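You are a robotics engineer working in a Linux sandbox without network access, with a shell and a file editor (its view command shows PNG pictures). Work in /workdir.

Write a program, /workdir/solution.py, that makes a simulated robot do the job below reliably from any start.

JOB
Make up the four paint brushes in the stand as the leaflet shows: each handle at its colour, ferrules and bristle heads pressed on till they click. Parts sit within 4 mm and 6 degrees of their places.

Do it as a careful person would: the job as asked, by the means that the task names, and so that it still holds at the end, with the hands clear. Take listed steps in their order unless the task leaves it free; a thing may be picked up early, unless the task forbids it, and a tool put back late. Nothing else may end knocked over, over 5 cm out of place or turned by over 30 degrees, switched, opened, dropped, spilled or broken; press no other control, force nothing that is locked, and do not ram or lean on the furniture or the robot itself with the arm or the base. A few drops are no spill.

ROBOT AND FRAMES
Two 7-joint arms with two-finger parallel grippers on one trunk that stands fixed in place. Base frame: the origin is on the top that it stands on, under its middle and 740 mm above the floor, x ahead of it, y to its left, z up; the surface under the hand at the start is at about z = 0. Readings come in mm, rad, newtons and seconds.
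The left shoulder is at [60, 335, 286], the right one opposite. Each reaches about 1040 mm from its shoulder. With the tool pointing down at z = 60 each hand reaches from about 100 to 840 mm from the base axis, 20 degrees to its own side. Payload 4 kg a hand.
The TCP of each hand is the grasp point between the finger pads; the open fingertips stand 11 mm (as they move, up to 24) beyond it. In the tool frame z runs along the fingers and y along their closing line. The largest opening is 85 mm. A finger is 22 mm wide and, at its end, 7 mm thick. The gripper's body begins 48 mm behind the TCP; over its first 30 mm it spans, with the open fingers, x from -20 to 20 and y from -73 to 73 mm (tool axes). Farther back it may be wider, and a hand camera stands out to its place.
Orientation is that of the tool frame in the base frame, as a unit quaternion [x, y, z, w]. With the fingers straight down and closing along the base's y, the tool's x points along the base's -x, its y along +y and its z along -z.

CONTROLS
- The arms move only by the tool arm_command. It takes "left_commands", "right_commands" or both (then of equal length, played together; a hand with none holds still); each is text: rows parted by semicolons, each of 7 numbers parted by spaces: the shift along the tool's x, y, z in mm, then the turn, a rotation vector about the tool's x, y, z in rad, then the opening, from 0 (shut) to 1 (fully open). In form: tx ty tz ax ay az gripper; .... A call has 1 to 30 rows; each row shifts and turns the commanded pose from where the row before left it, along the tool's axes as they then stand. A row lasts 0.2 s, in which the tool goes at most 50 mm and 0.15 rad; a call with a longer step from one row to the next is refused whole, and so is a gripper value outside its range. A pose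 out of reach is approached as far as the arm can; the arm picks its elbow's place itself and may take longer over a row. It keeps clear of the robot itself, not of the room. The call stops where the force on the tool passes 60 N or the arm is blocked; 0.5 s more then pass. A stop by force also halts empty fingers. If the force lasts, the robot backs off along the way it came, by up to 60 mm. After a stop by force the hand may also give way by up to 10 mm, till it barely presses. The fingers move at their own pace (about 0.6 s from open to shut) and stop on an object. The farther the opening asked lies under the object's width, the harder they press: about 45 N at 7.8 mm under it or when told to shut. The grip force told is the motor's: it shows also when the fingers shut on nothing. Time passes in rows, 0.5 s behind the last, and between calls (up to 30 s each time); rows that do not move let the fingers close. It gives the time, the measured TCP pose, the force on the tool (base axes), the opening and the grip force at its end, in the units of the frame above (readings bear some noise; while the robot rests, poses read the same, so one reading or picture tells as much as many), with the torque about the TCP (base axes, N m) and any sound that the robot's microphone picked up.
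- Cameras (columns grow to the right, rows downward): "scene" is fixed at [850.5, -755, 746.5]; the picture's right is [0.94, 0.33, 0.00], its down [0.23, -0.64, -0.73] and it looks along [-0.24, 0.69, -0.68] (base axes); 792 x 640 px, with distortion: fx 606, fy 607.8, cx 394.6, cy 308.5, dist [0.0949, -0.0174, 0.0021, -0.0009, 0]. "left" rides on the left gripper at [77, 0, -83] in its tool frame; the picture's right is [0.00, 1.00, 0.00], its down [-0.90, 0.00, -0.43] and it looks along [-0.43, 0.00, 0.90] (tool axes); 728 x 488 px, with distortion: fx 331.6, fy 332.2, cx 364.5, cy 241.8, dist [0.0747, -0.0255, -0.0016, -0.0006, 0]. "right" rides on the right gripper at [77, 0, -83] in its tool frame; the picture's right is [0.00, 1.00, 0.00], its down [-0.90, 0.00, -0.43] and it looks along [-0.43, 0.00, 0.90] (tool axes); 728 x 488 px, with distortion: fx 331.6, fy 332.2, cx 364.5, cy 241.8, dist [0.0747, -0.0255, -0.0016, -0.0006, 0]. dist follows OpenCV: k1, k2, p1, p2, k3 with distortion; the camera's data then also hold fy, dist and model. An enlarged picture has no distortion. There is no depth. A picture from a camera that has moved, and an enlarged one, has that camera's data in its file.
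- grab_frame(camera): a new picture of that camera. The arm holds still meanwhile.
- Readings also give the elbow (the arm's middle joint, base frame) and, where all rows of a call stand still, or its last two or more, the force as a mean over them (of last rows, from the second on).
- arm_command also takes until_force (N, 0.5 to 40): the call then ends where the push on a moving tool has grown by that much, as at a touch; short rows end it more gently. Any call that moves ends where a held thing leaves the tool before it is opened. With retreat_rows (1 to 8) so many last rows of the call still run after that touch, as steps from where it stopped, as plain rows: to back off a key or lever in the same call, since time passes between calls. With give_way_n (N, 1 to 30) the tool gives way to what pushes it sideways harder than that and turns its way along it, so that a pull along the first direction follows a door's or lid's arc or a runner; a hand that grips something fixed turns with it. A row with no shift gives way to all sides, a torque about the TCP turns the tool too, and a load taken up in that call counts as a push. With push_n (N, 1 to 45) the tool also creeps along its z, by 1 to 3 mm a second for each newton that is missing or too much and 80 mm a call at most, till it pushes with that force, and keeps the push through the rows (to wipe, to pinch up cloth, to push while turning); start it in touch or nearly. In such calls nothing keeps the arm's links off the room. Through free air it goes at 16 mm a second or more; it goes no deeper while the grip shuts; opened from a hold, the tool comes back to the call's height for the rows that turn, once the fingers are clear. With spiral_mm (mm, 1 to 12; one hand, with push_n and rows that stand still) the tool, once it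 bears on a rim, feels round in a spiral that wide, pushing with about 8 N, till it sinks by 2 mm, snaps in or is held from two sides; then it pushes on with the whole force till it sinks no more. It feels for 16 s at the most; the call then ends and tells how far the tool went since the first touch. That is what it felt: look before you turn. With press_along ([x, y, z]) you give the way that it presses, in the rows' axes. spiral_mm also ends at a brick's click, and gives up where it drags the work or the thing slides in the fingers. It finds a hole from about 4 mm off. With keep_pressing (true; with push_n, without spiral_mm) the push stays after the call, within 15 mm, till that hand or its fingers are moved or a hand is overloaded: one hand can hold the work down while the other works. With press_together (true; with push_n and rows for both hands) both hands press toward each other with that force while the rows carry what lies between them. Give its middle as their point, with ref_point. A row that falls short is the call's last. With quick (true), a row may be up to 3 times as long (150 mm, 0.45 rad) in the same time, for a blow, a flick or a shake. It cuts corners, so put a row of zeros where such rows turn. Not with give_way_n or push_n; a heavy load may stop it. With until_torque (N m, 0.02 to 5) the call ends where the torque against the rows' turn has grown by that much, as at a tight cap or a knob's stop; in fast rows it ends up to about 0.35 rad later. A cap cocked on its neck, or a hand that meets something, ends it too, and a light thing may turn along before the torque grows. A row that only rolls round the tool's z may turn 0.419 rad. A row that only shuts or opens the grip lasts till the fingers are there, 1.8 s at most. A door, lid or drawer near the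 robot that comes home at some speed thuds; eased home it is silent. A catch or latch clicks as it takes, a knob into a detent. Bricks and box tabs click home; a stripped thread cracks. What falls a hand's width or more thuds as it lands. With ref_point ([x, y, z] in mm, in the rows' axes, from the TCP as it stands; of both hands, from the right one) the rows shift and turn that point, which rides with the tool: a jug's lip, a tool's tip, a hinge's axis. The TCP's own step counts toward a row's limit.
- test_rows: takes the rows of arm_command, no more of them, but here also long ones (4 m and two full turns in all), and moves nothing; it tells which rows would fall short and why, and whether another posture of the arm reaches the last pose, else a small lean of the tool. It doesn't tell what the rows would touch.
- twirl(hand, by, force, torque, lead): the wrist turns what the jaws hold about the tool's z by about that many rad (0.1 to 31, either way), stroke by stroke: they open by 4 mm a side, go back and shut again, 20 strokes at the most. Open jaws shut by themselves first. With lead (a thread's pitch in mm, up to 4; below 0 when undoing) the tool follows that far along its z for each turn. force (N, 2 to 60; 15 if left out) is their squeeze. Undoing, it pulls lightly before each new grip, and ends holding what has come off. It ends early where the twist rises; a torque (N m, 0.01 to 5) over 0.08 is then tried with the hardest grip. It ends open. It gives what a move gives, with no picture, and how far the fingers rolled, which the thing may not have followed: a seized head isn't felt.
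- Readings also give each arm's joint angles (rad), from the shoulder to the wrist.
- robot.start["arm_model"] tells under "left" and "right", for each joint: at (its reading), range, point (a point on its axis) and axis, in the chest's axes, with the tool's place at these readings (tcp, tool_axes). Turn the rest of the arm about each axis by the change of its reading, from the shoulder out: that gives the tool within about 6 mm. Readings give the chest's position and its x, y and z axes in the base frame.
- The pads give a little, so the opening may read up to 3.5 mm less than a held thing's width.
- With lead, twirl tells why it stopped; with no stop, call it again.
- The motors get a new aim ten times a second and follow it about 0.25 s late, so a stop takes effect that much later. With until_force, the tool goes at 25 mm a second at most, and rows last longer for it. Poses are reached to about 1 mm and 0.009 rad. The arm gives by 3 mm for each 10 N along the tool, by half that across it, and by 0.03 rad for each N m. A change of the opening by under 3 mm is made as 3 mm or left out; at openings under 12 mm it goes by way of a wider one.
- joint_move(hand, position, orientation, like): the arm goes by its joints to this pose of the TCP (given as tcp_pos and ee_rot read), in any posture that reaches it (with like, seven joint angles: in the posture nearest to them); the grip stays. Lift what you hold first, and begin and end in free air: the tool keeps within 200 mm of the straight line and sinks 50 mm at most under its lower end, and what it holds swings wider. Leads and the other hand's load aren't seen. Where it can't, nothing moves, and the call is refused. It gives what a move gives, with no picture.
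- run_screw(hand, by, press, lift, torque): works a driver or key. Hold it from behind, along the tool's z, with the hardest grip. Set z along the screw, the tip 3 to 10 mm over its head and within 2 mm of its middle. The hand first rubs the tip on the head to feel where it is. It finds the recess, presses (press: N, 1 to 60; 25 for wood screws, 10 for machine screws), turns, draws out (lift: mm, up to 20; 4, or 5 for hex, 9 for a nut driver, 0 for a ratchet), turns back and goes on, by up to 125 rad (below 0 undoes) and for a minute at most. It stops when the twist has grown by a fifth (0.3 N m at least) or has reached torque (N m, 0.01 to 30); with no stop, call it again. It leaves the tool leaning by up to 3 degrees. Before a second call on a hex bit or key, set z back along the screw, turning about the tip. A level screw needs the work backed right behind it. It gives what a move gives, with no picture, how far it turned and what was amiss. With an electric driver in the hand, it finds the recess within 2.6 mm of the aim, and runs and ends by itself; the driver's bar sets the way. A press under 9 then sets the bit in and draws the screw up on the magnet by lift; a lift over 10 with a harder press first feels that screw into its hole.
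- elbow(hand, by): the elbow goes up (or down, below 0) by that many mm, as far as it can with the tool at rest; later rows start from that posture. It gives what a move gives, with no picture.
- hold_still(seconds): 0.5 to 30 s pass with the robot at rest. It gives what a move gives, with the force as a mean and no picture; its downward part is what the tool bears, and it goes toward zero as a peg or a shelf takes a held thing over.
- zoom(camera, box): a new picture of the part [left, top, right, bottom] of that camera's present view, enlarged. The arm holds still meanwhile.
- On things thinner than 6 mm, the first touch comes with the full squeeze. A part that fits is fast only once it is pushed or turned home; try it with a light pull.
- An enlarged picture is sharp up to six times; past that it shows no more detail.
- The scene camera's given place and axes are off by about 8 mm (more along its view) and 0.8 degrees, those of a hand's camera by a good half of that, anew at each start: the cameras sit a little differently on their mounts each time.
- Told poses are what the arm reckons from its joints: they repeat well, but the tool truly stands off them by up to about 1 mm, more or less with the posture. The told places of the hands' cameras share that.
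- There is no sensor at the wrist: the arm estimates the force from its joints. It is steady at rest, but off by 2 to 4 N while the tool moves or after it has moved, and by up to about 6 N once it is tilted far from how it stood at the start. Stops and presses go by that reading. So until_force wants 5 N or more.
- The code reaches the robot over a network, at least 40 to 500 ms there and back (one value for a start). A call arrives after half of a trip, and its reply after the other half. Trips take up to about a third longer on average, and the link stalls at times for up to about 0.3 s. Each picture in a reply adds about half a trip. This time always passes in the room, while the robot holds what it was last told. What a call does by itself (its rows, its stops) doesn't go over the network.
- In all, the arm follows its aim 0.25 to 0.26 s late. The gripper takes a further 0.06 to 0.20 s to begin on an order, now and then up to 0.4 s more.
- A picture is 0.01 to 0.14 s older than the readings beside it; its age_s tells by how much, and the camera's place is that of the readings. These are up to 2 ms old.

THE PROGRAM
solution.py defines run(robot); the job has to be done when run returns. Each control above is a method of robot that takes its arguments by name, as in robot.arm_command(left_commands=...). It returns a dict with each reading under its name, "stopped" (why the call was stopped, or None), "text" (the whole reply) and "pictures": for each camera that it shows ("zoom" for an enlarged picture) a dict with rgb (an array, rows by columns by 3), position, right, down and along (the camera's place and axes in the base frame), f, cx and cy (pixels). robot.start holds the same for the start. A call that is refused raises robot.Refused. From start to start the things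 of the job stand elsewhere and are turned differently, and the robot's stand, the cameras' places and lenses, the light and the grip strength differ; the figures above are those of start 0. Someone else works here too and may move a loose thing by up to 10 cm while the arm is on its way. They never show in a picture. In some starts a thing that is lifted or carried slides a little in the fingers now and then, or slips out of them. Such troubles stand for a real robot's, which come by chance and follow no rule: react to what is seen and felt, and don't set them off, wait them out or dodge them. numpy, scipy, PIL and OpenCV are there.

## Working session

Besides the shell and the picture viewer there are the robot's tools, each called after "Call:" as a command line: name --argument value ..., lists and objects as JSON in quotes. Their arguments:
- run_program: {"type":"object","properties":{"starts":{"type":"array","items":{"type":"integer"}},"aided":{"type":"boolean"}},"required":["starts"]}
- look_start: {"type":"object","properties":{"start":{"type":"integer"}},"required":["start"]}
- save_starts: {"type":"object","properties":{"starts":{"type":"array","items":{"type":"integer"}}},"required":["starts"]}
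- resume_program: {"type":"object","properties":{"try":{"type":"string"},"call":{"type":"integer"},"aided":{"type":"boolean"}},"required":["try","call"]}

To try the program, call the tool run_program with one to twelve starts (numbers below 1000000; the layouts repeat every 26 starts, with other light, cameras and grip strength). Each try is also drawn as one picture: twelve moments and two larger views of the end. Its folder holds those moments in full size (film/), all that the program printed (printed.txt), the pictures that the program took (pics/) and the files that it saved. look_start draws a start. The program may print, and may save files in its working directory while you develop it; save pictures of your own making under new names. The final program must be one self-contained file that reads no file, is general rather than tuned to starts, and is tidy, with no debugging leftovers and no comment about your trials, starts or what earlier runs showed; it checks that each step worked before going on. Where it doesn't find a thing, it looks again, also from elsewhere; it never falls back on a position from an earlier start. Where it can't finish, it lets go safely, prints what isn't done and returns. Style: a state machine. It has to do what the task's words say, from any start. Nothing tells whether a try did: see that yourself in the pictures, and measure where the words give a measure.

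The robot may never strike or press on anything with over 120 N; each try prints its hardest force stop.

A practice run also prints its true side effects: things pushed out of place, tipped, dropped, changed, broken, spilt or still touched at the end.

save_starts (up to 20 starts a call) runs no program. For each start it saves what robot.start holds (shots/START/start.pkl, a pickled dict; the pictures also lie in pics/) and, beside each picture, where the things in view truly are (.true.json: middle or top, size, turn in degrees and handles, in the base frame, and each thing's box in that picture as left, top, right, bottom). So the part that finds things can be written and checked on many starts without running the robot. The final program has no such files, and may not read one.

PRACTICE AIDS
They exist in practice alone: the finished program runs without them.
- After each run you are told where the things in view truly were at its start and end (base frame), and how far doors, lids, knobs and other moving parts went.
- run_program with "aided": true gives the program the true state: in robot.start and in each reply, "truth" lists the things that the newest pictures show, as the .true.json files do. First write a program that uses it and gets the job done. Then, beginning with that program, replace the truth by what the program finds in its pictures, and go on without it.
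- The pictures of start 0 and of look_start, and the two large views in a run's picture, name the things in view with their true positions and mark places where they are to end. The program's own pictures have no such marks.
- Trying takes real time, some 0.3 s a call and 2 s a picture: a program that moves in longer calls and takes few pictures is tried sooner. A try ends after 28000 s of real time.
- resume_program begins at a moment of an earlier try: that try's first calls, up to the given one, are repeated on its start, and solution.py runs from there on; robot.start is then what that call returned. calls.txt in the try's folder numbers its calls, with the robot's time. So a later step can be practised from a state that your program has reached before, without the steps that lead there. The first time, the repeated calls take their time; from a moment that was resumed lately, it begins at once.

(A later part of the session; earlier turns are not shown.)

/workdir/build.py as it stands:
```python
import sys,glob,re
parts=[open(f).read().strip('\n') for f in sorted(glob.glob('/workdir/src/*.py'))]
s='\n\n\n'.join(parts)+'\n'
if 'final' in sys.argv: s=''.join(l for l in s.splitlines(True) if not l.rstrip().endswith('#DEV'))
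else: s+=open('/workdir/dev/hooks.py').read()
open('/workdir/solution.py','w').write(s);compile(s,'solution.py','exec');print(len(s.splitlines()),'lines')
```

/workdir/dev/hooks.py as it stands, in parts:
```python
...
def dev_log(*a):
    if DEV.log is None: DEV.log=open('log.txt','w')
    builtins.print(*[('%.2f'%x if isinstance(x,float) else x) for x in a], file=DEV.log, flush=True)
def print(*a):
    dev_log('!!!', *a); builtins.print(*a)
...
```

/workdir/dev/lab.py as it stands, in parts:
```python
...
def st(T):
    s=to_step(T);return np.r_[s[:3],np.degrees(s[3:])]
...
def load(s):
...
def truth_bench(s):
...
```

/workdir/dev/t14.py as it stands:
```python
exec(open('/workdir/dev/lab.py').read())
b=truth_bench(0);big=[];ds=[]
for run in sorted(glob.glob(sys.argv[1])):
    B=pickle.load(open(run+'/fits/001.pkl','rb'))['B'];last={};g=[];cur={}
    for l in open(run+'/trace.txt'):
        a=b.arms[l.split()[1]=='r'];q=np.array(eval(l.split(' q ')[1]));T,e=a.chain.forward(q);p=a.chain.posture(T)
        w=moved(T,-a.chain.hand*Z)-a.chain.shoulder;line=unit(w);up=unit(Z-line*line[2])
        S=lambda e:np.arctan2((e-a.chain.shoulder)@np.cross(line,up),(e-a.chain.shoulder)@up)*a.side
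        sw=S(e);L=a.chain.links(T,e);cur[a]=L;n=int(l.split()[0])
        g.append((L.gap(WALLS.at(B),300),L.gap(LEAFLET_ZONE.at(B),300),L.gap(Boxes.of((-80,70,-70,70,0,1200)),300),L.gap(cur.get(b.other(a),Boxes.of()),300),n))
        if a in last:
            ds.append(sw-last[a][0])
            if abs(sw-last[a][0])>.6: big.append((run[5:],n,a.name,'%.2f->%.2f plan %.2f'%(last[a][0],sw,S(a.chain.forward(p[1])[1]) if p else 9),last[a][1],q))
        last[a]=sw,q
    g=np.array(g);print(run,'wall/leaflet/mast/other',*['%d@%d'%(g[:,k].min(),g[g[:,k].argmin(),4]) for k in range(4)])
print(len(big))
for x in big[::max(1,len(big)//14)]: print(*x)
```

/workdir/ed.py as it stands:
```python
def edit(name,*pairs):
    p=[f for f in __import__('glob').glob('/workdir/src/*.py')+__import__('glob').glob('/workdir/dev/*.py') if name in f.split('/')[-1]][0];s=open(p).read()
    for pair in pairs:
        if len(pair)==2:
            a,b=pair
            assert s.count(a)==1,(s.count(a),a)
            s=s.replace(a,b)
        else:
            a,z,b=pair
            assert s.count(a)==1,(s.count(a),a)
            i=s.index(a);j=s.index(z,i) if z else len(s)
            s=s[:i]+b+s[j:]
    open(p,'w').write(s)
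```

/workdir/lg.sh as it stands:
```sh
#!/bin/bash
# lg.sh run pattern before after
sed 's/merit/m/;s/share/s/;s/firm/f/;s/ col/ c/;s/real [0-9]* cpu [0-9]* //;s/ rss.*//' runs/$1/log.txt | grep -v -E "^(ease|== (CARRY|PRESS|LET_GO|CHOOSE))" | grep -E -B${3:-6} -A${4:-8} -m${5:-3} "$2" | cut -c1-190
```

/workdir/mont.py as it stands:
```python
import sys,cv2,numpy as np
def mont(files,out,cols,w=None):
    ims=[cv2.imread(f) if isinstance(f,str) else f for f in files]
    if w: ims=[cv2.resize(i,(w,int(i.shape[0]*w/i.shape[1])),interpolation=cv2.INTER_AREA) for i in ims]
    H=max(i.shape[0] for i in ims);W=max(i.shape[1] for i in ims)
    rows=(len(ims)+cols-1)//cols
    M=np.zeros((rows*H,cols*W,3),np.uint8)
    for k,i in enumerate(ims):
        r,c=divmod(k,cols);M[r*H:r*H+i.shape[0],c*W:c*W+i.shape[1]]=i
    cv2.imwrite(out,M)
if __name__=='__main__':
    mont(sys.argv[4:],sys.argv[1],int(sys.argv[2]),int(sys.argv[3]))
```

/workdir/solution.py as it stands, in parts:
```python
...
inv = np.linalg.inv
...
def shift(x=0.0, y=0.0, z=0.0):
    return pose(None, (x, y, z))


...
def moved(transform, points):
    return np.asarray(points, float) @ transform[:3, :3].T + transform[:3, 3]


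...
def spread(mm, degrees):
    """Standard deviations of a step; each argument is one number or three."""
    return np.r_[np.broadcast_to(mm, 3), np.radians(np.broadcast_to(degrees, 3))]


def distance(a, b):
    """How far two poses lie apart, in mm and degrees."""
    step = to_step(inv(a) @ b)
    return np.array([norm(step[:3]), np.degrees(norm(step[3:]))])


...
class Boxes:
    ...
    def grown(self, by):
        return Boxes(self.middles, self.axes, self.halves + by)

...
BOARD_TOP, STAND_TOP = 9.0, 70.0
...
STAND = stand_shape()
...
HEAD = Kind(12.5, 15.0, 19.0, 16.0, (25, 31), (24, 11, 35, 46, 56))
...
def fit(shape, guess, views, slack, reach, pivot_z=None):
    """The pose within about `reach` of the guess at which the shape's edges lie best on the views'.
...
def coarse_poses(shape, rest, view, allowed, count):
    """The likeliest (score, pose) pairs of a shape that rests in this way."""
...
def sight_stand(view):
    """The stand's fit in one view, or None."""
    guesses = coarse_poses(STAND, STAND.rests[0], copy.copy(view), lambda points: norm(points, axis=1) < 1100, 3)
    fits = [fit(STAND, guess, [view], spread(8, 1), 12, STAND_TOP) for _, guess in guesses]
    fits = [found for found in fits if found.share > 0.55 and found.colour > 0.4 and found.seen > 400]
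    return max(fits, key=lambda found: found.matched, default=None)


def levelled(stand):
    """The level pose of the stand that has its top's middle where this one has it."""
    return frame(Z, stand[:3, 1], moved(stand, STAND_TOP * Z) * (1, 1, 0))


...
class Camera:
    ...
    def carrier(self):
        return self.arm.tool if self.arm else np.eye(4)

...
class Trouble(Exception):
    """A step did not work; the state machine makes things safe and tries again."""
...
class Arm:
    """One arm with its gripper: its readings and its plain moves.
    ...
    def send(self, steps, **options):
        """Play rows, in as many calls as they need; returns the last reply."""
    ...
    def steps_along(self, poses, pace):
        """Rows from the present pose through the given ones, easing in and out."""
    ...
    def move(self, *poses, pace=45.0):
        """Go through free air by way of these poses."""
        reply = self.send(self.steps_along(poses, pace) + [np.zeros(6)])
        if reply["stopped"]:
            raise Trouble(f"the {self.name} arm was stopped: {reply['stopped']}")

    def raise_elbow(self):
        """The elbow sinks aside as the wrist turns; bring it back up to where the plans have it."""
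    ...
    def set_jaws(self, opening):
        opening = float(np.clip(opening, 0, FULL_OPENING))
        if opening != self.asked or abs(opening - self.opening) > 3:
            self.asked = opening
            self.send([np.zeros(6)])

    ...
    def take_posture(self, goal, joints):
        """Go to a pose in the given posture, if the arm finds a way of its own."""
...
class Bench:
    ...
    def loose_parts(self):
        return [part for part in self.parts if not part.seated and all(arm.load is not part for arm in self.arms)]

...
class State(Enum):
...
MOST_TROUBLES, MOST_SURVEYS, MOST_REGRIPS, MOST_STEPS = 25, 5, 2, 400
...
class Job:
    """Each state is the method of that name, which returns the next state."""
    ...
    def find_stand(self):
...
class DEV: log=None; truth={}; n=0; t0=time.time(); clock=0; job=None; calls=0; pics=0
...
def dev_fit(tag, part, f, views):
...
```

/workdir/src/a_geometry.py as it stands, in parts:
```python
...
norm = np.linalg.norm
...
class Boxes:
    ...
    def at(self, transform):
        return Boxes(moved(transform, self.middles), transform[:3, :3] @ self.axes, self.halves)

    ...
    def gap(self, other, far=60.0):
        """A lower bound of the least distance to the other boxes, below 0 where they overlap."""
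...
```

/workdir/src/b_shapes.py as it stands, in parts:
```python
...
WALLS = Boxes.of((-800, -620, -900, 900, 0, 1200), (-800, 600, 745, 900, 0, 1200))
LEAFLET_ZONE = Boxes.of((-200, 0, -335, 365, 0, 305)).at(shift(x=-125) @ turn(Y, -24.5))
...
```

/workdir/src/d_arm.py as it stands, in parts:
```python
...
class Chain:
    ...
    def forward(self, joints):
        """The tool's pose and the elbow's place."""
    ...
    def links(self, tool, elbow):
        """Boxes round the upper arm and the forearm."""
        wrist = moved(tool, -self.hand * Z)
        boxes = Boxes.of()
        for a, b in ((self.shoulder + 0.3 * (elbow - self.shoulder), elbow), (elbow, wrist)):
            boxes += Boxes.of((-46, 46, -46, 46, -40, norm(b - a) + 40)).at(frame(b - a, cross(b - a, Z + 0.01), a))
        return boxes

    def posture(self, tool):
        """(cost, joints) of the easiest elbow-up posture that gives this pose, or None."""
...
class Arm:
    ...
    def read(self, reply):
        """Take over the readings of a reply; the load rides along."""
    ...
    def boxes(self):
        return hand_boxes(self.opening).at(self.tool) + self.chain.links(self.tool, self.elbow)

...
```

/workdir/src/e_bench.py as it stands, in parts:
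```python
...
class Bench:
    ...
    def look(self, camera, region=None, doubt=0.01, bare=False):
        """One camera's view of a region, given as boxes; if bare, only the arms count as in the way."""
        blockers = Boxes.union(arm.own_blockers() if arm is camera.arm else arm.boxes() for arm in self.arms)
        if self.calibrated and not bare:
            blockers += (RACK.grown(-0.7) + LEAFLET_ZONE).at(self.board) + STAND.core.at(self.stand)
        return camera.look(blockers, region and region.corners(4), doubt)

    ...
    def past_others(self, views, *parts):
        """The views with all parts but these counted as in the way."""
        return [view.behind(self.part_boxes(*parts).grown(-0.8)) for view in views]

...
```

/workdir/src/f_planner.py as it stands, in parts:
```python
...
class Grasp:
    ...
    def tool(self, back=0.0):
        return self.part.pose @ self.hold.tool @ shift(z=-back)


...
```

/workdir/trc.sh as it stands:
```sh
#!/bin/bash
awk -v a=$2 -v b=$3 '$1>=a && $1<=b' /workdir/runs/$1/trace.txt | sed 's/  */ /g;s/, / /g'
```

```bash
cd /workdir; ./lg.sh 015_start25 '!!!' 7 7 6 | grep -v elbow
```

```text
insert -0.50 [ 0.  -1.4  3.4]
let go [ 0.4 -3.4  2.7] [440.4 -38.6 178.6]
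== VERIFY orange handle left clock 284 call 134
   fit 24 seated orange handle m 0.59 s 0.62 f 0.55 c 0.59 seen 570 at [  0.4 -24.6 101.6] err [ 0.8 -0.1 -0.7] tilt 0.3/0 
== APPROACH blue handle right clock 284 call 136
   fit 25 track blue handle m 0.56 s 0.56 f 0.28 c 0.84 seen 864 at [  -2.8 -360.4   17.4] err [-0.6 -0.7  0.2] tilt 90.1/90 
== PICK blue handle right clock 300 call 143
!!! PICK: the right hand met something 6 mm short of the blue handle
== RECOVER blue handle right clock 305 call 146
   fit 26 track blue handle m 0.08 s 0.08 f 0.07 c 0.08 seen 856 at [  -3.2 -357.8   17.2] err [-40.7 -39.2  -0.1] tilt 89.8/90 
   fit 27 track medium ferrule m 0.59 s 0.68 f 0.60 c 0.49 seen 104 at [ 150.1 -154.7   26. ] err [-0.   0.7 -0.3] tilt 0.0/0 g1.3
   fit 28 found blue handle m 0.67 s 0.59 f 0.46 c 0.96 seen 700 at [  36.7 -318.6   17.1] err [-0.8  0.  -0.1] tilt 89.4/90 
== APPROACH red handle right clock 307 call 149
   fit 29 track red handle m 0.67 s 0.69 f 0.50 c 0.82 seen 625 at [ -1.9 344.7  17.2] err [-0.4  0.  -0.1] tilt 89.9/90 
== PICK red handle right clock 317 call 153
--
== VERIFY red handle left clock 376 call 183
   fit 33 seated red handle m 0.66 s 0.71 f 0.53 c 0.75 seen 373 at [  0.1 128.3 101.6] err [ 0.3  0.1 -0.7] tilt 0.3/0 
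== APPROACH blue handle right clock 376 call 185
   fit 34 track blue handle m 0.59 s 0.55 f 0.28 c 0.95 seen 818 at [  36.5 -318.8   17.4] err [-1.1 -0.1  0.1] tilt 90.1/90 
== PICK blue handle right clock 387 call 191
== HAND_OVER blue handle right clock 397 call 197
   > r stopped in row 5 (right hand): the held thing left the tool; the commanded pose is now the measured one
!!! HAND_OVER: the blue handle slipped out of the right hand
== RECOVER blue handle right clock 402 call 199
   fit 35 track medium ferrule m 0.55 s 0.66 f 0.58 c 0.42 seen 180 at [ 149.8 -154.8   25.9] err [-0.4  0.6 -0.3] tilt 0.1/0 g1.9
   fit 36 found blue handle m 0.71 s 0.63 f 0.55 c 0.93 seen 745 at [  70.1 -334.    17.4] err [ 0.1 -1.2  0.1] tilt 90.1/90 
== APPROACH blue handle left clock 403 call 202
   fit 37 track blue handle m 0.68 s 0.61 f 0.50 c 0.94 seen 971 at [  70.6 -332.6   17.6] err [0.5 0.2 0.4] tilt 90.0/90 
== PICK blue handle left clock 416 call 208
== HAND_OVER blue handle left clock 424 call 212
--
== APPROACH wide ferrule right clock 619 call 320
   fit 51 track wide ferrule m 0.74 s 0.68 f 0.62 c 0.91 seen 299 at [ 176.1 -239.6   17.3] err [-0.8 -0.7 -1. ] tilt 90.2/90 g2.6
== PICK wide ferrule right clock 635 call 327
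== HAND_OVER wide ferrule right clock 644 call 331
   fit 52 grip wide ferrule m 0.71 s 0.68 f 0.53 c 0.90 seen 319 at [  29.8 -240.6   65.3] err [-0.1 -0.4  0. ] tilt 41.2/40 g4.2
== ALIGN wide ferrule left clock 664 call 343
   > l stopped in row 3 (left hand): the held thing left the tool; the commanded pose is now the measured one
!!! ALIGN: the wide ferrule slipped out of the left hand
== RECOVER wide ferrule left clock 669 call 345
   fit 53 found wide ferrule m 0.59 s 0.71 f 0.64 c 0.41 seen 280 at [  10.8 -265.7   26. ] err [ 0.2  0.6 -0.3] tilt 0.1/0 g0.1
== APPROACH wide ferrule right clock 670 call 348
   fit 54 track wide ferrule m 0.62 s 0.71 f 0.64 c 0.51 seen 271 at [  10.1 -265.8   26. ] err [-0.6  0.5 -0.3] tilt 0.1/0 g0.6
== PICK wide ferrule right clock 684 call 354
   > r stopped in row 4 (right hand): the held thing left the tool; the commanded pose is now the measured one
!!! PICK: the wide ferrule slipped out of the right hand
== RECOVER wide ferrule right clock 690 call 358
== SURVEY wide ferrule right clock 691 call 361
   fit 55 found wide ferrule m 0.60 s 0.65 f 0.60 c 0.53 seen 419 at [  10.8 -265.3   26. ] err [ 0.1 -0.4 -0.2] tilt 0.1/0 g0.1
== APPROACH wide ferrule left clock 718 call 375
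   fit 56 track wide ferrule m 0.73 s 0.72 f 0.65 c 0.81 seen 290 at [  10.9 -265.5   26. ] err [ 0.2 -0.6 -0.3] tilt 0.1/0 g0.1
== PICK wide ferrule left clock 733 call 380
== ALIGN wide ferrule left clock 740 call 384
--
== PICK first twin head left clock 1061 call 565
== HAND_OVER first twin head left clock 1068 call 569
== SET_DOWN first twin head left clock 1068 call 569
== APPROACH first twin head right clock 1077 call 575
   fit 83 track first twin head m 0.78 s 0.81 f 0.67 c 0.86 seen 438 at [130.  -99.9  15.5] err [-0.4  0.4  0.2] tilt 90.0/90 
== PICK first twin head right clock 1093 call 582
   > r stopped in row 4 (right hand): the held thing left the tool; the commanded pose is now the measured one
!!! PICK: the first twin head slipped out of the right hand
== RECOVER first twin head right clock 1101 call 586
   fit 84 found first twin head m 0.71 s 0.83 f 0.67 c 0.65 seen 380 at [129.1 -98.1  15.4] err [0.2 0.7 0.1] tilt 90.0/90 
== APPROACH first twin head left clock 1102 call 589
   fit 85 track first twin head m 0.76 s 0.79 f 0.65 c 0.83 seen 447 at [129.9 -97.6  15.6] err [0.9 1.2 0.3] tilt 90.3/90 
== PICK first twin head left clock 1121 call 597
== HAND_OVER first twin head left clock 1128 call 601
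--
   fit 89 seated first twin head m 0.64 s 0.78 f 0.60 c 0.54 seen 262 at [  -0.8 -143.1  217.2] err [-0.4  1.5 -0. ] tilt 0.5/0 
== FINAL_CHECK first twin head right clock 1185 call 634
   fit 90 seated first twin head m 0.69 s 0.78 f 0.68 c 0.61 seen 441 at [  -0.6 -144.5  217.5] err [-0.1  0.2  0.3] tilt 0.1/0 
   fit 91 seated second twin head m 0.65 s 0.77 f 0.63 c 0.54 seen 303 at [  -0.4 -105.7  217.5] err [ 0.7  0.1 -0.7] tilt 0.2/0 
   fit 92 seated wide head m 0.65 s 0.75 f 0.60 c 0.62 seen 520 at [ -0.5 -24.8 217.6] err [-0.1 -0.4 -0.7] tilt 0.1/0 
   fit 93 seated medium head m 0.67 s 0.78 f 0.67 c 0.58 seen 462 at [  0.   60.6 217.5] err [ 0.3  0.2 -0.8] tilt 0.2/0 
   fit 94 seated narrow head m 0.61 s 0.73 f 0.60 c 0.50 seen 256 at [  0.1 128.3 217.4] err [ 0.3 -0.  -0.9] tilt 0.2/0 
!!! All four brushes are made up.
```

```bash
cd /workdir && ./lg.sh 015_start17 '!!!' 14 9 6 | grep -v elbow; echo; ./lg.sh 015_start2 '!!!' 12 9 6 | grep -v elbow; grep -h elbow runs/015_start2/log.txt | head -12; python dev/t14.py 'runs/015_*' | head -11
```

```text
press 36 [-2.4  1.  37.1] True [ 0.4 -0.1 -1.8] [-0.2 -0.3  0. ]
let go [-3.6  1.   4.3] [484.9 114.4 211.6]
== VERIFY narrow ferrule left clock 455 call 248
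   fit 39 seated narrow ferrule m 0.74 s 0.72 f 0.62 c 0.88 seen 181 at [ -0.3 128.7 184.9] err [ 0.4  1.  -0.5] tilt 0.6/0 g5.3
== APPROACH wide ferrule right clock 455 call 250
   fit 40 track wide ferrule m 0.65 s 0.72 f 0.61 c 0.61 seen 257 at [ 151.  -249.7   25.9] err [-0.6 -0.4 -0.6] tilt 0.0/0 g1.1
== PICK wide ferrule right clock 478 call 257
== ALIGN wide ferrule right clock 485 call 261
   fit 41 grip wide ferrule m 0.69 s 0.70 f 0.58 c 0.78 seen 203 at [-23.4 -24.7 214.2] err [-0.5 -0.3 -1. ] tilt 0.2/1 g2.0
   fit 42 seated orange handle m 0.52 s 0.58 f 0.54 c 0.43 seen 513 at [  0.4 -24.  101.1] err [ 0.1  0.1 -1.2] tilt 1.0/0 
== INSERT wide ferrule right clock 492 call 265
insert 14.35 [ 2.2 -1.3  2.1]
   fit 43 grip wide ferrule m 0.65 s 0.71 f 0.64 c 0.61 seen 269 at [ -0.3 -22.7 199.3] err [-0.4 -0.5 -0. ] tilt 1.6/2 g3.0
   fit 44 seated orange handle m 0.56 s 0.62 f 0.51 c 0.56 seen 465 at [  0.1 -25.2 103. ] err [-0.3 -0.   0.7] tilt 0.4/0 
!!! INSERT: the wide ferrule came down on the rim
== RECOVER wide ferrule right clock 497 call 271
== ALIGN wide ferrule right clock 499 call 272
   fit 45 grip wide ferrule m 0.65 s 0.65 f 0.61 c 0.67 seen 277 at [-22.5 -24.3 214. ] err [-0.6  0.1 -0.3] tilt 0.4/0 g4.8
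   fit 46 seated orange handle m 0.56 s 0.58 f 0.49 c 0.60 seen 717 at [  0.1 -25.3 102. ] err [-0.2 -1.2 -0.4] tilt 0.2/0 
== INSERT wide ferrule right clock 502 call 277
insert 0.87 [ 1.9 -1.1  0.8]
press 16 [ 0.3 -2.4 16.3] False [ 1.1  0.6 -0.3] [-0.1  0.1 -0. ]
press 26 [ 0.8 -3.1 26.7] False [ 0.8  0.9 -0.7] [-0.7  0.4 -0.1]
   > r heard: snap
--
== INSERT second twin head right clock 959 call 524
insert 5.15 [ 1.5 -2.2 -2.1]
press 16 [ 0.7 -2.7 15.4] False [ 0.4  1.9 -0.9] [-0.2 -0.2 -0. ]
   > r heard: snap
press 26 [-0.5  0.4 25.4] True [ 0.8  0.  -5.2] [-0.2  0.1 -0. ]
let go [ 2.6 -0.1  4.3] [ 483.3 -119.7  232.7]
== VERIFY second twin head right clock 978 call 535
   fit 79 seated second twin head m 0.71 s 0.84 f 0.68 c 0.61 seen 281 at [   0.3 -105.9  217.6] err [-0.2 -0.6 -0.6] tilt 0.4/0 
== FINAL_CHECK second twin head right clock 978 call 537
   fit 80 seated first twin head m 0.68 s 0.78 f 0.60 c 0.65 seen 354 at [   0.2 -144.   217.4] err [-0.5  0.2 -0.8] tilt 0.3/0 
   fit 81 seated second twin head m 0.69 s 0.75 f 0.65 c 0.67 seen 407 at [   0.1 -105.7  217.6] err [-0.3 -0.5 -0.6] tilt 0.4/0 
   fit 82 seated wide head m 0.72 s 0.75 f 0.69 c 0.72 seen 508 at [  0.4 -25.2 217.9] err [-0.6  0.  -0.5] tilt 0.3/0 
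   fit 83 seated medium head m 0.72 s 0.74 f 0.67 c 0.73 seen 422 at [  0.1  60.  217.7] err [ 0.5  0.3 -0.7] tilt 0.4/0 
   fit 84 seated narrow head m 0.72 s 0.75 f 0.66 c 0.74 seen 368 at [  0.4 127.3 217.8] err [ 1.1 -0.4 -0.7] tilt 0.3/0 
!!! All four brushes are made up.

== ALIGN blue handle left clock 333 call 168
   fit 27 grip blue handle m 0.62 s 0.61 f 0.48 c 0.77 seen 493 at [  -1.5 -124.7  166.3] err [ 0.1 -0.1  1. ] tilt 1.4/1 
   fit 28 stand brush stand m 0.85 s 0.89 f 0.77 c 0.89 seen 1791 at [-2.3 -0.4 40.5] err [-2.5 -0.2  0.2] tilt 0.1/0 
== INSERT blue handle left clock 342 call 174
insert 0.52 [0.2 0.1 0.7]
let go [2.2 0.6 1.4] [ 511.6 -112.   179.7]
== VERIFY blue handle left clock 353 call 180
   fit 29 seated blue handle m 0.60 s 0.57 f 0.45 c 0.78 seen 593 at [  -2.5 -124.8  101.9] err [-2.5 -0.2 -0.4] tilt 0.3/0 
== APPROACH red handle right clock 353 call 182
   fit 30 track red handle m 0.69 s 0.64 f 0.58 c 0.85 seen 634 at [ -0.9 344.7  17.3] err [ 0.1 -0.2  0.2] tilt 89.7/90 
== PICK red handle right clock 367 call 188
!!! PICK: the right hand shut to 0 mm on the red handle, not 27
== RECOVER red handle right clock 375 call 193
   fit 31 track red handle m 0.10 s 0.10 f 0.13 c 0.08 seen 583 at [ -8.8 345.6  17.3] err [-50.8 -46.6   0.2] tilt 89.4/90 
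   fit 32 found red handle m 0.74 s 0.69 f 0.62 c 0.90 seen 574 at [ 42.7 392.1  17.4] err [ 0.6 -0.1  0.2] tilt 89.7/90 
== APPROACH red handle left clock 378 call 197
   fit 33 track red handle m 0.70 s 0.61 f 0.59 c 0.92 seen 571 at [ 42.4 390.5  17.7] err [ 0.3 -1.7  0.5] tilt 89.4/90 
== PICK red handle left clock 389 call 202
== HAND_OVER red handle left clock 397 call 207
   fit 34 grip red handle m 0.71 s 0.65 f 0.50 c 0.97 seen 291 at [  30.9 -239.8  103.9] err [-0.1  0.8 -1.5] tilt 58.7/59 
== ALIGN red handle right clock 421 call 219
--
== VERIFY double ferrule right clock 750 call 402
   fit 57 seated double ferrule m 0.76 s 0.74 f 0.62 c 0.93 seen 316 at [   0.2 -125.5  185.5] err [ 0.4 -0.9  0.2] tilt 0.1/0 g5.5
== APPROACH second twin head left clock 750 call 404
   fit 58 track second twin head m 0.74 s 0.77 f 0.63 c 0.82 seen 337 at [148.4  44.5  43. ] err [-1.6 -0.5 -1.5] tilt 0.2/0 
== PICK second twin head left clock 769 call 412
== ALIGN second twin head left clock 779 call 418
   fit 59 grip second twin head m 0.66 s 0.72 f 0.55 c 0.71 seen 258 at [ -24.3 -104.5  247.8] err [-1.4  1.7 -3.5] tilt 0.5/1 
   fit 60 seated double ferrule m 0.62 s 0.69 f 0.60 c 0.57 seen 372 at [  -1.6 -125.2  184.6] err [-1.5 -0.7 -0.7] tilt 0.9/0 g5.5
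== INSERT second twin head left clock 787 call 424
insert 16.49 [ 0.6 -1.2  2.6]
   fit 61 grip second twin head m 0.75 s 0.79 f 0.64 c 0.83 seen 348 at [  -2.6 -107.9  236.6] err [-1.6  0.4 -0.8] tilt 1.2/1 
   fit 62 seated double ferrule m 0.61 s 0.69 f 0.61 c 0.54 seen 404 at [  -0.  -125.1  185.7] err [ 0.1 -0.5  0.4] tilt 0.1/0 g5.5
!!! INSERT: the second twin head came down on the rim
== RECOVER second twin head left clock 794 call 432
== ALIGN second twin head left clock 796 call 433
   fit 63 grip second twin head m 0.75 s 0.78 f 0.64 c 0.83 seen 340 at [ -23.9 -105.5  250.4] err [-1.7 -0.   0.1] tilt 0.2/1 
   fit 64 seated double ferrule m 0.63 s 0.72 f 0.67 c 0.49 seen 502 at [  -1.7 -125.1  185.4] err [-1.5 -0.6  0.1] tilt 0.8/0 g5.5
== INSERT second twin head left clock 799 call 438
insert 5.17 [ 0.2 -1.3 -1. ]
   > l heard: snap
press 16 [-2.4  2.1 13.6] True [ 0.2  0.  -4.5] [ 0.   0.4 -0.1]
let go [-0.5 -2.6  5.5] [498.8 -96.5 232.3]
--
press 16 [ 1.6  1.5 15.9] False [ 1.5 -0.2 -0.8] [ 0.7  0.3 -0. ]
   > r heard: snap
press 26 [ 0.4  0.8 26.5] True [ 0.4 -0.4 -5.4] [0.  0.  0.1]
let go [-0.1  1.2  5.7] [ 525.8 -124.8  232. ]
== VERIFY first twin head right clock 1025 call 574
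   fit 83 seated first twin head m 0.67 s 0.86 f 0.60 c 0.56 seen 225 at [  -0.2 -144.8  217.2] err [ 0.  -0.5 -0.1] tilt 0.3/0 
== FINAL_CHECK first twin head right clock 1025 call 576
   fit 84 seated first twin head m 0.69 s 0.80 f 0.69 c 0.59 seen 443 at [   0.6 -145.1  217.7] err [ 0.8 -0.7  0.3] tilt 0.2/0 
   fit 85 seated second twin head m 0.67 s 0.79 f 0.66 c 0.57 seen 366 at [   0.4 -106.6  218.3] err [-0.1 -1.1 -0. ] tilt 0.5/0 
   fit 86 seated wide head m 0.66 s 0.78 f 0.72 c 0.49 seen 634 at [  0.4 -25.  217.9] err [ 0.5 -0.9 -0.4] tilt 0.0/0 
   fit 87 seated medium head m 0.61 s 0.77 f 0.65 c 0.42 seen 495 at [  0.4  60.1 217.7] err [ 0.6 -0.6 -0.5] tilt 0.1/0 
   fit 88 seated narrow head m 0.58 s 0.72 f 0.63 c 0.41 seen 303 at [  0.4 128.  217.7] err [ 0.5 -0.6 -0.5] tilt 0.1/0 
!!! All four brushes are made up.
   elbow 118.81 [103.9 128.9 115. ] [1.2 0.1]
   elbow 37.44 [86.1 58.1 34.2] [0.3 0. ]
   elbow 21.56 [15.1 28.1 18. ] [0.2 0.1]
   elbow 15.34 [16.2 30.8 11.9] [0.3 0. ]
   elbow 31.43 [29.7 80.8 28.2] [0.9 0.1]
   elbow 20.77 [-11.1 -85.9  16.1] [0.2 0.1]
   elbow 12.11 [-22.   28.9   8.1] [0.3 0. ]
   elbow 14.40 [-24.2  35.   10.9] [0.1 0.2]
   elbow 14.29 [-23.9  27.1  11.2] [0.5 0. ]
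   elbow 17.94 [ 25.9 -35.1  13.7] [0.5 0.1]
   elbow 16.03 [ 21. -25.  11.] [0.4 0. ]
   elbow 24.66 [ -14.1 -104.9   21. ] [0.5 0. ]
runs/015_start17 wall/leaflet/mast/other 88@520 27@461 79@14 189@32
runs/015_start18 wall/leaflet/mast/other 85@331 27@329 68@13 179@0
runs/015_start19 wall/leaflet/mast/other 41@0 45@343 54@12 73@175
runs/015_start2 wall/leaflet/mast/other -14@59 56@545 -90@5 66@186
runs/015_start20 wall/leaflet/mast/other 87@275 29@491 54@17 90@33
runs/015_start21 wall/leaflet/mast/other 83@338 25@215 68@14 189@32
runs/015_start22 wall/leaflet/mast/other 85@334 29@215 68@14 186@16
runs/015_start23 wall/leaflet/mast/other 85@340 21@532 70@13 169@0
runs/015_start24 wall/leaflet/mast/other 84@328 17@498 68@14 172@16
runs/015_start25 wall/leaflet/mast/other 26@187 35@410 36@14 63@151
14
```

```bash
cd /workdir && ./trc.sh 015_start2 0 8; ./trc.sh 015_start2 55 62; cat > /tmp/g.py <<'E'
exec(open('/workdir/dev/lab.py').read())
b=truth_bench(0)
for run in sys.argv[1:]:
    B=pickle.load(open(run+'/fits/001.pkl','rb'))['B'];o=[]
    for l in open(run+'/trace.txt'):
        a=b.arms[l.split()[1]=='r'];q=np.array(eval(l.split(' q ')[1]));L=a.chain.links(*a.chain.forward(q));g=L.gap(WALLS.at(B),300)
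        if g<45:o.append('%s:%d'%(l.split()[0],g))
    print(run,*o)
E
python /tmp/g.py runs/015_start2 runs/015_start25
```

```text
0 l [448.5 306.4 295.7] z [0.0 0.0 -1.0] F [0. 0. 0.] w 85.1 q [-2.22 -0.84 -1.31 1.63 -0.82 1.73 -2.27]
0 r [ 442.4 -128.3 294. ] z [0.0 0.0 -1.0] F [0. 0. 0.] w 85.1 q [0.12 0.36 -0.51 1.51 0.18 1.32 2.49]
2 r [ 437.4 -191.3 319.7] z [-0.06 0.07 -1.0] F [1. 2.1 0.8] w 85.1 q [0.13 0.26 -0.2 1.52 -0.04 1.4 1.18]
3 r [ 429.1 -241.7 350.7] z [-0.06 0.2 -0.98] F [0.4 0.6 0.3] w 85.1 q [0.12 0.18 0.06 1.53 -0.21 1.48 -0.16]
4 r [ 420. -279.4 386.2] z [-0.0 0.33 -0.94] F [-1.3 3.3 0.4] w 85.1 q [0.08 0.12 0.26 1.54 -0.36 1.56 -1.38]
5 l [381. -65.1 231.8] z [0.15 0.16 -0.98] F [0. 0.2 0.8] w 85.1 q [-1.53 -0.96 -1.67 1.33 -0.76 1.52 -1.08]
6 l [382. -64.4 231.7] z [0.15 0.15 -0.98] F [ 0.4 -3.2 -0.7] w 85.1 q [-1.99 -0.58 -2.83 1.35 0.05 1.26 -1.68]
8 l [373.7 8.9 301.4] z [0.18 -0.13 -0.98] F [ 0.4 -1.4 0.1] w 85.1 q [-1.72 -0.28 -2.29 1.66 -0.24 1.08 0.08]
57 l [280.3 138.2 381.5] z [0.15 0.15 -0.98] F [ 1.1 -0.2 -1.8] w 85.1 q [-1.92 0.04 -2.8 1.68 0.23 1.52 -1.68]
59 l [282. 289.4 386.1] z [0.14 -0.3 -0.94] F [ 0. -0.9 -1.5] w 85.1 q [-2.17 0.48 -2.41 1.89 0.05 1.4 -2.26]
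60 l [282.3 289.2 385.8] z [0.14 -0.3 -0.94] F [-0.6 -1.7 -1. ] w 85.1 q [-2.72 0.35 -2.63 1.9 -0.15 1.43 -1.91]
61 r [ 504.4 -236. 381.6] z [0.05 0.18 -0.98] F [-1. 0.7 -1. ] w 85.1 q [0.27 0.28 0.27 1.31 -0.26 1.51 -0.39]
62 r [ 584.9 -166. 379.8] z [0.14 0.15 -0.98] F [-1.6 0. 0. ] w 85.1 q [0.26 0.44 0.03 1.08 -0.13 1.44 0.57]
runs/015_start2 28:0 29:38 59:-14 60:40 148:38 159:38
runs/015_start25 138:38 187:26
```

```bash
cd /workdir && cat > /tmp/g.py <<'E'
exec(open('/workdir/dev/lab.py').read())
for s in range(30):
    b=truth_bench(s)
    if s==0: print(b.arms[0].chain.limits.T)
    for a in b.arms:
        p=a.chain.posture(a.tool);d=a.chain.forward(p[1])[1]-a.elbow
        L=a.chain.links(a.tool,a.elbow)
        if norm(d)>150 or abs(a.joints[2])>1.4: print(s,'%d'%st(b.board)[5],a.name[0],a.tool[:3,3].round(),a.joints,d.round(),'%d %d'%(L.gap(WALLS.at(b.board),200),a.boxes().gap(LEAFLET_ZONE.at(b.board),200)))
E
python /tmp/g.py; awk '$2=="l"{print $1,$(NF-6),$(NF-5),$(NF-4)}' runs/015_start2/trace.txt | awk 'NR%9==0' | tr '\n' ' '
```

```text
[[-3.05 -2.2  -3.05  0.03 -3.05 -2.04 -3.05]
 [ 3.05  2.2   3.05  2.53  3.05  2.04  3.05]]
2 45 l [448. 306. 296.] [-2.22 -0.84 -1.31  1.63 -0.82  1.73 -2.27] [-77. 386. 111.] 200 186
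4 -45 l [379. 261. 368.] [ 2.17 -0.6   1.22  1.66  0.56  1.69  2.2 ] [ -90. -117.   62.] 58 79
14 -45 l [398. 231. 348.] [-0.73  0.58 -1.69  1.59  0.58  1.61  2.19] [-96. -87.  55.] 96 64
16 45 l [383. 255. 348.] [ 2.19 -0.6   1.27  1.7   0.57  1.62  2.2 ] [-105. -101.   60.] 158 200
17 0 l [397. 233. 310.] [-0.74  0.51 -1.55  1.7   0.52  1.45  2.27] [ -85. -109.   46.] 164 90
19 45 l [431. 331. 284.] [-0.94  0.6  -1.51  1.71  0.61  1.42  2.49] [ -17. -330.   33.] 132 200
28 45 l [477. 260. 338.] [-0.62  0.64 -1.46  1.42  0.64  1.63  2.38] [-54. -53.  44.] 194 200
15 [-2.26, -0.86, -2.72, 27 [-1.81, 0.22, -2.34, 82 [-2.85, -0.15, -1.92, 96 [0.58, 0.4, -0.27, 109 [0.31, 0.05, 0.04, 133 [0.79, 0.56, 0.05, 144 [0.79, 0.57, 0.03, 170 [0.87, 0.85, 0.27, 183 [-0.18, 0.07, 0.94, 209 [0.37, 1.06, 0.09, 255 [0.31, 1.1, -0.13, 271 [0.76, 0.42, -0.02, 284 [0.36, 1.11, -0.23, 320 [0.47, 1.13, -0.28, 340 [0.16, 1.01, -0.22, 371 [0.3, 1.39, -0.2, 409 [0.34, 0.6, -0.18, 420 [0.75, 0.79, -0.16, 434 [0.74, 0.8, -0.16, 446 [0.7, 0.81, -0.17, 459 [0.61, 0.5, -0.34, 470 [0.55, 0.53, -0.33, 483 [0.68, 0.58, -0.24, 494 [0.63, 0.61, -0.24, 509 [0.51, 0.45, -0.39, 518 [0.5, 0.5, -0.39, 531 [0.23, 0.62, -0.09, 
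```

```bash
cd /workdir && cp solution.py /tmp/sol15.py && python - <<'E'
from ed import edit
edit('d_arm',
("""    @staticmethod
    def euler(""",'''    @staticmethod
    def unflipped(joints):
        """The same posture, with the shoulder's angles on their usual side."""
        if abs(joints[2]) < np.pi / 2:
            return joints
        return joints * (1, -1, 1, 1, 1, 1, 1) - np.pi * np.sign(joints) * (1, 0, 1, 0, 0, 0, 0)

    @staticmethod
    def euler('''))
edit('f_planner',
("stops = [arm.joints, *vias, posture[1]]","stops = [chain.unflipped(arm.joints), *vias, posture[1]]"),
("start, end = arm.joints, chain.posture(goal)[1]","start, end = chain.unflipped(arm.joints), chain.posture(goal)[1]"))
edit('g_machine',
("""    CALIBRATE = auto()
""","""    UNFOLD = auto()
    CALIBRATE = auto()
"""),
("""                    return State.CALIBRATE
        raise Trouble("the stand does not show")
""",'''                    return State.UNFOLD
        raise Trouble("the stand does not show")

    def unfold(self):
        """Bring the arms into the elbow-up posture that the plans count on."""
        for arm in self.bench.arms:
            arm.raise_elbow()
            if abs(arm.joints[2]) > np.pi / 2:
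                arm.move(shift(z=max(0, 420 - arm.tool[2, 3])) @ arm.tool)
                arm.take_posture(arm.tool, arm.chain.unflipped(arm.joints))
        return State.CALIBRATE
'''))
edit('e_bench',
("""        slack = spread((3, 3, 0.5), (0.1, 0.1, 0.15))
""","""        change = levelled(found.pose)""",
"""        if not part.carrier:
            found = fit(STAND, self.stand, self.past_others(views), spread(0.7, 0.1), 2.5, STAND_TOP)
            dev_fit("stand", None, found, self.past_others(views))  #DEV
            if found.firmness > 0.5:
                return
        found = sight_stand(self.look(self.scene, STAND.body.at(self.stand).grown(100), bare=True))
        if not found or (distance(found.pose, self.stand) < (3, 1)).all():
            return
"""))
edit('c_vision',("""    guesses = coarse_poses(STAND, STAND.rests[0], copy.copy(view)""","""    if view is None:
        return None
    guesses = coarse_poses(STAND, STAND.rests[0], copy.copy(view)"""))
edit('g_machine',("if found := view and sight_stand(view):","if found := sight_stand(view):"))
E
grep -h "stand brush" runs/015_*/log.txt | awk '{print $9,$11}' | sort -k2 -n | head -5; tail -22 src/e_bench.py; python build.py && cat >> solution.py <<'E'
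def run(robot):
    j=Job(robot);DEV.job=j;j.find_stand();j.unfold()
    for a in j.bench.arms: a.move(a.tool)
    builtins.print(open('trace.txt').read())
E
```

```text
0.86 0.60
0.86 0.60
0.87 0.60
0.85 0.64
0.87 0.64
        for mate in self.parts:
            if mate.seated and mate.colour == part.colour:
                mate.pose = lean @ self.place_of(mate)
        return True

    def measure_carrier(self, part, views):
        """Renew the pose of what a part goes onto; if it is not there, look for the stand again."""
        if part.carrier and self.measure_seated(part.carrier, views):
            return
        if not part.carrier:
            found = fit(STAND, self.stand, self.past_others(views), spread(0.7, 0.1), 2.5, STAND_TOP)
            dev_fit("stand", None, found, self.past_others(views))  #DEV
            if found.firmness > 0.5:
                return
        found = sight_stand(self.look(self.scene, STAND.body.at(self.stand).grown(100), bare=True))
        if not found or (distance(found.pose, self.stand) < (3, 1)).all():
            return
        change = levelled(found.pose) @ inv(self.stand)
        self.stand = change @ self.stand
        for mate in self.parts:
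            if mate.seated:
                mate.pose = change @ mate.pose
2164 lines
```

Call:
run_program --starts '[2,4]' --aided true

```text
start 2: the program ran to its end; ended at 15 s after 6 calls; force stops 0; side effects: none; picture: runs/016_start2/film.png
truly, at the start (base frame, mm): blue brush handle middle [676.0, -278.0, 17.0], turned 135.0 degrees; orange brush handle middle [602.0, -204.0, 17.0], turned 135.0 degrees; yellow brush handle middle [241.0, 157.0, 17.0], turned 135.0 degrees; red brush handle middle [178.0, 220.0, 17.0], turned 135.0 degrees; double tin ferrule middle [843.0, -150.0, 18.0], turned -63.0 degrees; twin bristle head middle [497.0, 115.0, 44.0], turned 135.0 degrees; twin bristle head middle [363.0, 143.0, 15.0], turned -143.0 degrees; wide tin ferrule middle [664.0, -80.0, 18.0], turned -150.0 degrees; wide bristle head middle [394.0, 218.0, 44.0], turned 135.0 degrees; medium tin ferrule middle [596.0, -62.0, 18.0], turned 89.0 degrees; medium bristle head middle [333.0, 279.0, 44.0], turned 135.0 degrees; narrow tin ferrule middle [653.0, 47.0, 18.0], turned 157.0 degrees; narrow bristle head middle [285.0, 327.0, 44.0], turned 135.0 degrees; brush leaflet middle [278.0, -220.0, 133.0], turned 133.0 degrees; brush stand middle [423.0, -23.0, 40.0], turned 135.0 degrees; brush job board middle [458.0, 13.0, 9.0], turned 135.0 degrees
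truly, at the end (base frame, mm): blue brush handle middle [676.0, -278.0, 17.0], turned 135.0 degrees; orange brush handle middle [602.0, -204.0, 17.0], turned 135.0 degrees; yellow brush handle middle [241.0, 157.0, 17.0], turned 135.0 degrees; red brush handle middle [178.0, 220.0, 17.0], turned 135.0 degrees; double tin ferrule middle [843.0, -150.0, 18.0], turned -63.0 degrees; twin bristle head middle [497.0, 115.0, 44.0], turned 135.0 degrees; twin bristle head middle [363.0, 143.0, 15.0], turned -143.0 degrees; wide tin ferrule middle [664.0, -80.0, 18.0], turned -150.0 degrees; wide bristle head middle [394.0, 218.0, 44.0], turned 135.0 degrees; medium tin ferrule middle [596.0, -62.0, 18.0], turned 89.0 degrees; medium bristle head middle [333.0, 279.0, 44.0], turned 135.0 degrees; narrow tin ferrule middle [653.0, 47.0, 18.0], turned 157.0 degrees; narrow bristle head middle [285.0, 327.0, 44.0], turned 135.0 degrees; brush leaflet middle [278.0, -220.0, 133.0], turned 133.0 degrees; brush stand middle [423.0, -23.0, 40.0], turned 135.0 degrees; brush job board middle [458.0, 13.0, 9.0], turned 135.0 degrees
0 l [448.5 306.4 295.7] z [0.0, 0.0, -1.0] F [0. 0. 0.] w 85.1 q [-2.22, -0.84, -1.31, 1.63, -0.82, 1.73, -2.27]
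0 r [ 442.4 -128.3  294. ] z [0.0, 0.0, -1.0] F [0. 0. 0.] w 85.1 q [0.12, 0.36, -0.51, 1.51, 0.18, 1.32, 2.49]
2 l [448.4 306.2 295.9] z [0.0, -0.0, -1.0] F [-1.2  0.2 -0.3] w 85.1 q [-2.29, -0.41, -1.93, 1.63, -0.39, 1.37, -2.74]
3 l [448.6 306.6 420. ] z [0.0, -0.0, -1.0] F [-0.6  0.2 -1.7] w 85.1 q [-2.33, -0.35, -1.92, 1.27, -0.34, 1.74, -2.81]
4 l [448.5 306.7 420.2] z [0.0, -0.01, -1.0] F [-2.4 -0.6  0.9] w 85.1 q [0.91, 0.29, 1.21, 1.32, -0.28, 1.71, -2.89]
5 l [448.5 306.7 420.1] z [0.0, -0.01, -1.0] F [-2.5 -0.7  0.9] w 85.1 q [0.91, 0.29, 1.21, 1.32, -0.28, 1.71, -2.89]
6 r [ 442.4 -128.3  294. ] z [0.0, 0.0, -1.0] F [0.  0.  0.1] w 85.1 q [0.12, 0.36, -0.51, 1.51, 0.18, 1.32, 2.49]

start 4: the program ran to its end; ended at 6 s after 4 calls; force stops 0; side effects: none; picture: runs/016_start4/film.png
truly, at the start (base frame, mm): blue brush handle middle [217.0, -181.0, 17.0], turned 45.0 degrees; orange brush handle middle [291.0, -107.0, 17.0], turned 45.0 degrees; yellow brush handle middle [652.0, 253.0, 17.0], turned 45.0 degrees; red brush handle middle [715.0, 317.0, 17.0], turned 45.0 degrees; double tin ferrule middle [343.0, -340.0, 18.0], turned -32.0 degrees; twin bristle head middle [632.0, -45.0, 15.0], turned 106.0 degrees; twin bristle head middle [697.0, 19.0, 15.0], turned -18.0 degrees; wide tin ferrule middle [402.0, -211.0, 26.0], turned 45.0 degrees; wide bristle head middle [713.0, 101.0, 44.0], turned 45.0 degrees; medium tin ferrule middle [453.0, -79.0, 18.0], turned -109.0 degrees; medium bristle head middle [774.0, 162.0, 44.0], turned 45.0 degrees; narrow tin ferrule middle [561.0, -96.0, 18.0], turned -67.0 degrees; narrow bristle head middle [822.0, 209.0, 44.0], turned 45.0 degrees; brush leaflet middle [381.0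, 342.0, 133.0], turned 43.0 degrees; brush stand middle [472.0, 72.0, 40.0], turned 45.0 degrees; brush job board middle [508.0, 37.0, 9.0], turned 45.0 degrees
truly, at the end (base frame, mm): blue brush handle middle [217.0, -181.0, 17.0], turned 45.0 degrees; orange brush handle middle [291.0, -107.0, 17.0], turned 45.0 degrees; yellow brush handle middle [652.0, 253.0, 17.0], turned 45.0 degrees; red brush handle middle [715.0, 317.0, 17.0], turned 45.0 degrees; double tin ferrule middle [343.0, -340.0, 18.0], turned -32.0 degrees; twin bristle head middle [632.0, -45.0, 15.0], turned 106.0 degrees; twin bristle head middle [697.0, 19.0, 15.0], turned -18.0 degrees; wide tin ferrule middle [402.0, -211.0, 26.0], turned 45.0 degrees; wide bristle head middle [713.0, 101.0, 44.0], turned 45.0 degrees; medium tin ferrule middle [453.0, -79.0, 18.0], turned -109.0 degrees; medium bristle head middle [774.0, 162.0, 44.0], turned 45.0 degrees; narrow tin ferrule middle [561.0, -96.0, 18.0], turned -67.0 degrees; narrow bristle head middle [822.0, 209.0, 44.0], turned 45.0 degrees; brush leaflet middle [381.0, 342.0, 133.0], turned 43.0 degrees; brush stand middle [472.0, 72.0, 40.0], turned 45.0 degrees; brush job board middle [508.0, 37.0, 9.0], turned 45.0 degrees
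0 l [378.7 261.3 367.9] z [0.0, -0.0, -1.0] F [0. 0. 0.] w 85.1 q [2.17, -0.6, 1.22, 1.66, 0.56, 1.69, 2.2]
0 r [ 441.5 -128.7  305.9] z [-0.0, 0.0, -1.0] F [0. 0. 0.] w 85.1 q [-0.01, 0.39, -0.73, 1.48, 0.26, 1.37, 2.41]
2 l [378.9 261.4 367.9] z [0.0, -0.0, -1.0] F [ 1.  -0.8  1.1] w 85.1 q [1.95, -0.27, 1.45, 1.66, 0.27, 1.51, 2.62]
3 l [378.8 261.3 367.8] z [0.0, -0.0, -1.0] F [ 0.9 -0.8  1.1] w 85.1 q [1.95, -0.27, 1.45, 1.66, 0.27, 1.51, 2.62]
4 r [ 441.6 -128.8  305.9] z [-0.0, 0.0, -1.0] F [ 0.1 -0.1  0.1] w 85.1 q [-0.01, 0.39, -0.73, 1.48, 0.26, 1.37, 2.41]
```

```bash
cd /workdir && python - <<'E'
from ed import edit
edit('g_machine',
("""            if abs(arm.joints[2]) > np.pi / 2:
""","""        return State.CALIBRATE""",
"""            aloft = shift(z=max(0, 420 - arm.tool[2, 3])) @ arm.tool
            if abs(arm.joints[0]) > np.pi / 2 and (posture := arm.chain.posture(aloft)):
                arm.move(aloft)
                arm.take_posture(aloft, posture[1])
"""))
E
cat >> dev/hooks.py <<'E'
DROPS=0
if DROPS:
    _move=Arm.move;_rng=np.random.default_rng(int(time.time()*1e3)%100000+os.getpid());_dropped=set()
    def move(self,*poses,pace=45.0):
        if self.load and pace==32.0 and self.load.name not in _dropped and _rng.random()<DROPS:
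            _dropped.add(self.load.name);steps=self.steps_along(poses,pace);k=_rng.integers(len(steps))
            self.send(steps[:k+1]);dev_log('!!! test drop',self.load.name,moved(inv(DEV.job.bench.board),self.load.middle))
            load,self.load=self.load,None;self.set_jaws(self.opening+5);self.set_jaws(0);self.load=load
            return self.send([np.zeros(6)])
        return _move(self,*poses,pace=pace)
    Arm.move=move
E
python build.py && sed -i 's/^DROPS=0/DROPS=0.3/' solution.py
```

```text
2176 lines
```

```bash
cd /workdir && python - <<'E'
from ed import edit
edit('b_shapes',
("""    failures are the grasps of it that came to nothing.""","""    failures are the grasps of it that came to nothing. It is skipped if it or its carrier cannot be had."""),
("""    home: bool = False
""","""    home: bool = False
    skipped: bool = False
"""))
edit('e_bench',
("""    def place_of(self, part):""",'''    def due_parts(self):
        """The parts that the leaflet's present step still needs."""
        wanted = [part for part in self.parts if not part.seated and not part.skipped]
        return [part for part in wanted if part.kind is wanted[0].kind]

    def place_of(self, part):'''))
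edit('g_machine',
("""    CHOOSE = auto()
""","""    CHOOSE = auto()
    SKIP = auto()
"""),
("""        if self.surveys >= MOST_SURVEYS:
            return State.GIVE_UP
""",""),
("""        loose = bench.loose_parts()
        if not loose:""","""        loose, due = bench.loose_parts(), bench.due_parts()
        if not due:"""),
("""        if len(found) < len(loose) and self.surveys < 2:
            return State.SURVEY
        due = [part for part in found if part.kind is loose[0].kind]
""","""        if self.surveys < 2 and any(part.pose is None and not part.skipped for part in loose):
            return State.SURVEY
        due = [part for part in due if part in found]
"""),
("""                return State.APPROACH
        return State.SURVEY
""",'''                return State.APPROACH
        return State.SURVEY if self.surveys < MOST_SURVEYS else State.SKIP

    def skip(self):
        """Leave out the parts that cannot be found or reached, and what goes onto them."""
        due = self.bench.due_parts()
        for part in self.bench.parts:
            part.skipped |= part in due or bool(part.carrier and part.carrier.skipped)
        self.surveys = 0
        return State.CHOOSE
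'''),
("""        if any(not mate.seated and mate.level < part.level for mate in self.bench.parts) or self.misses > 5:""",
"""        if part not in self.bench.due_parts() or self.misses > 5:"""),
("""            if part.kind is HEAD:""","""            if part.kind is HEAD and part.seated:"""))
E
python build.py && sed -i 's/^DROPS=0/DROPS=0.3/' solution.py
```

```text
2189 lines
```

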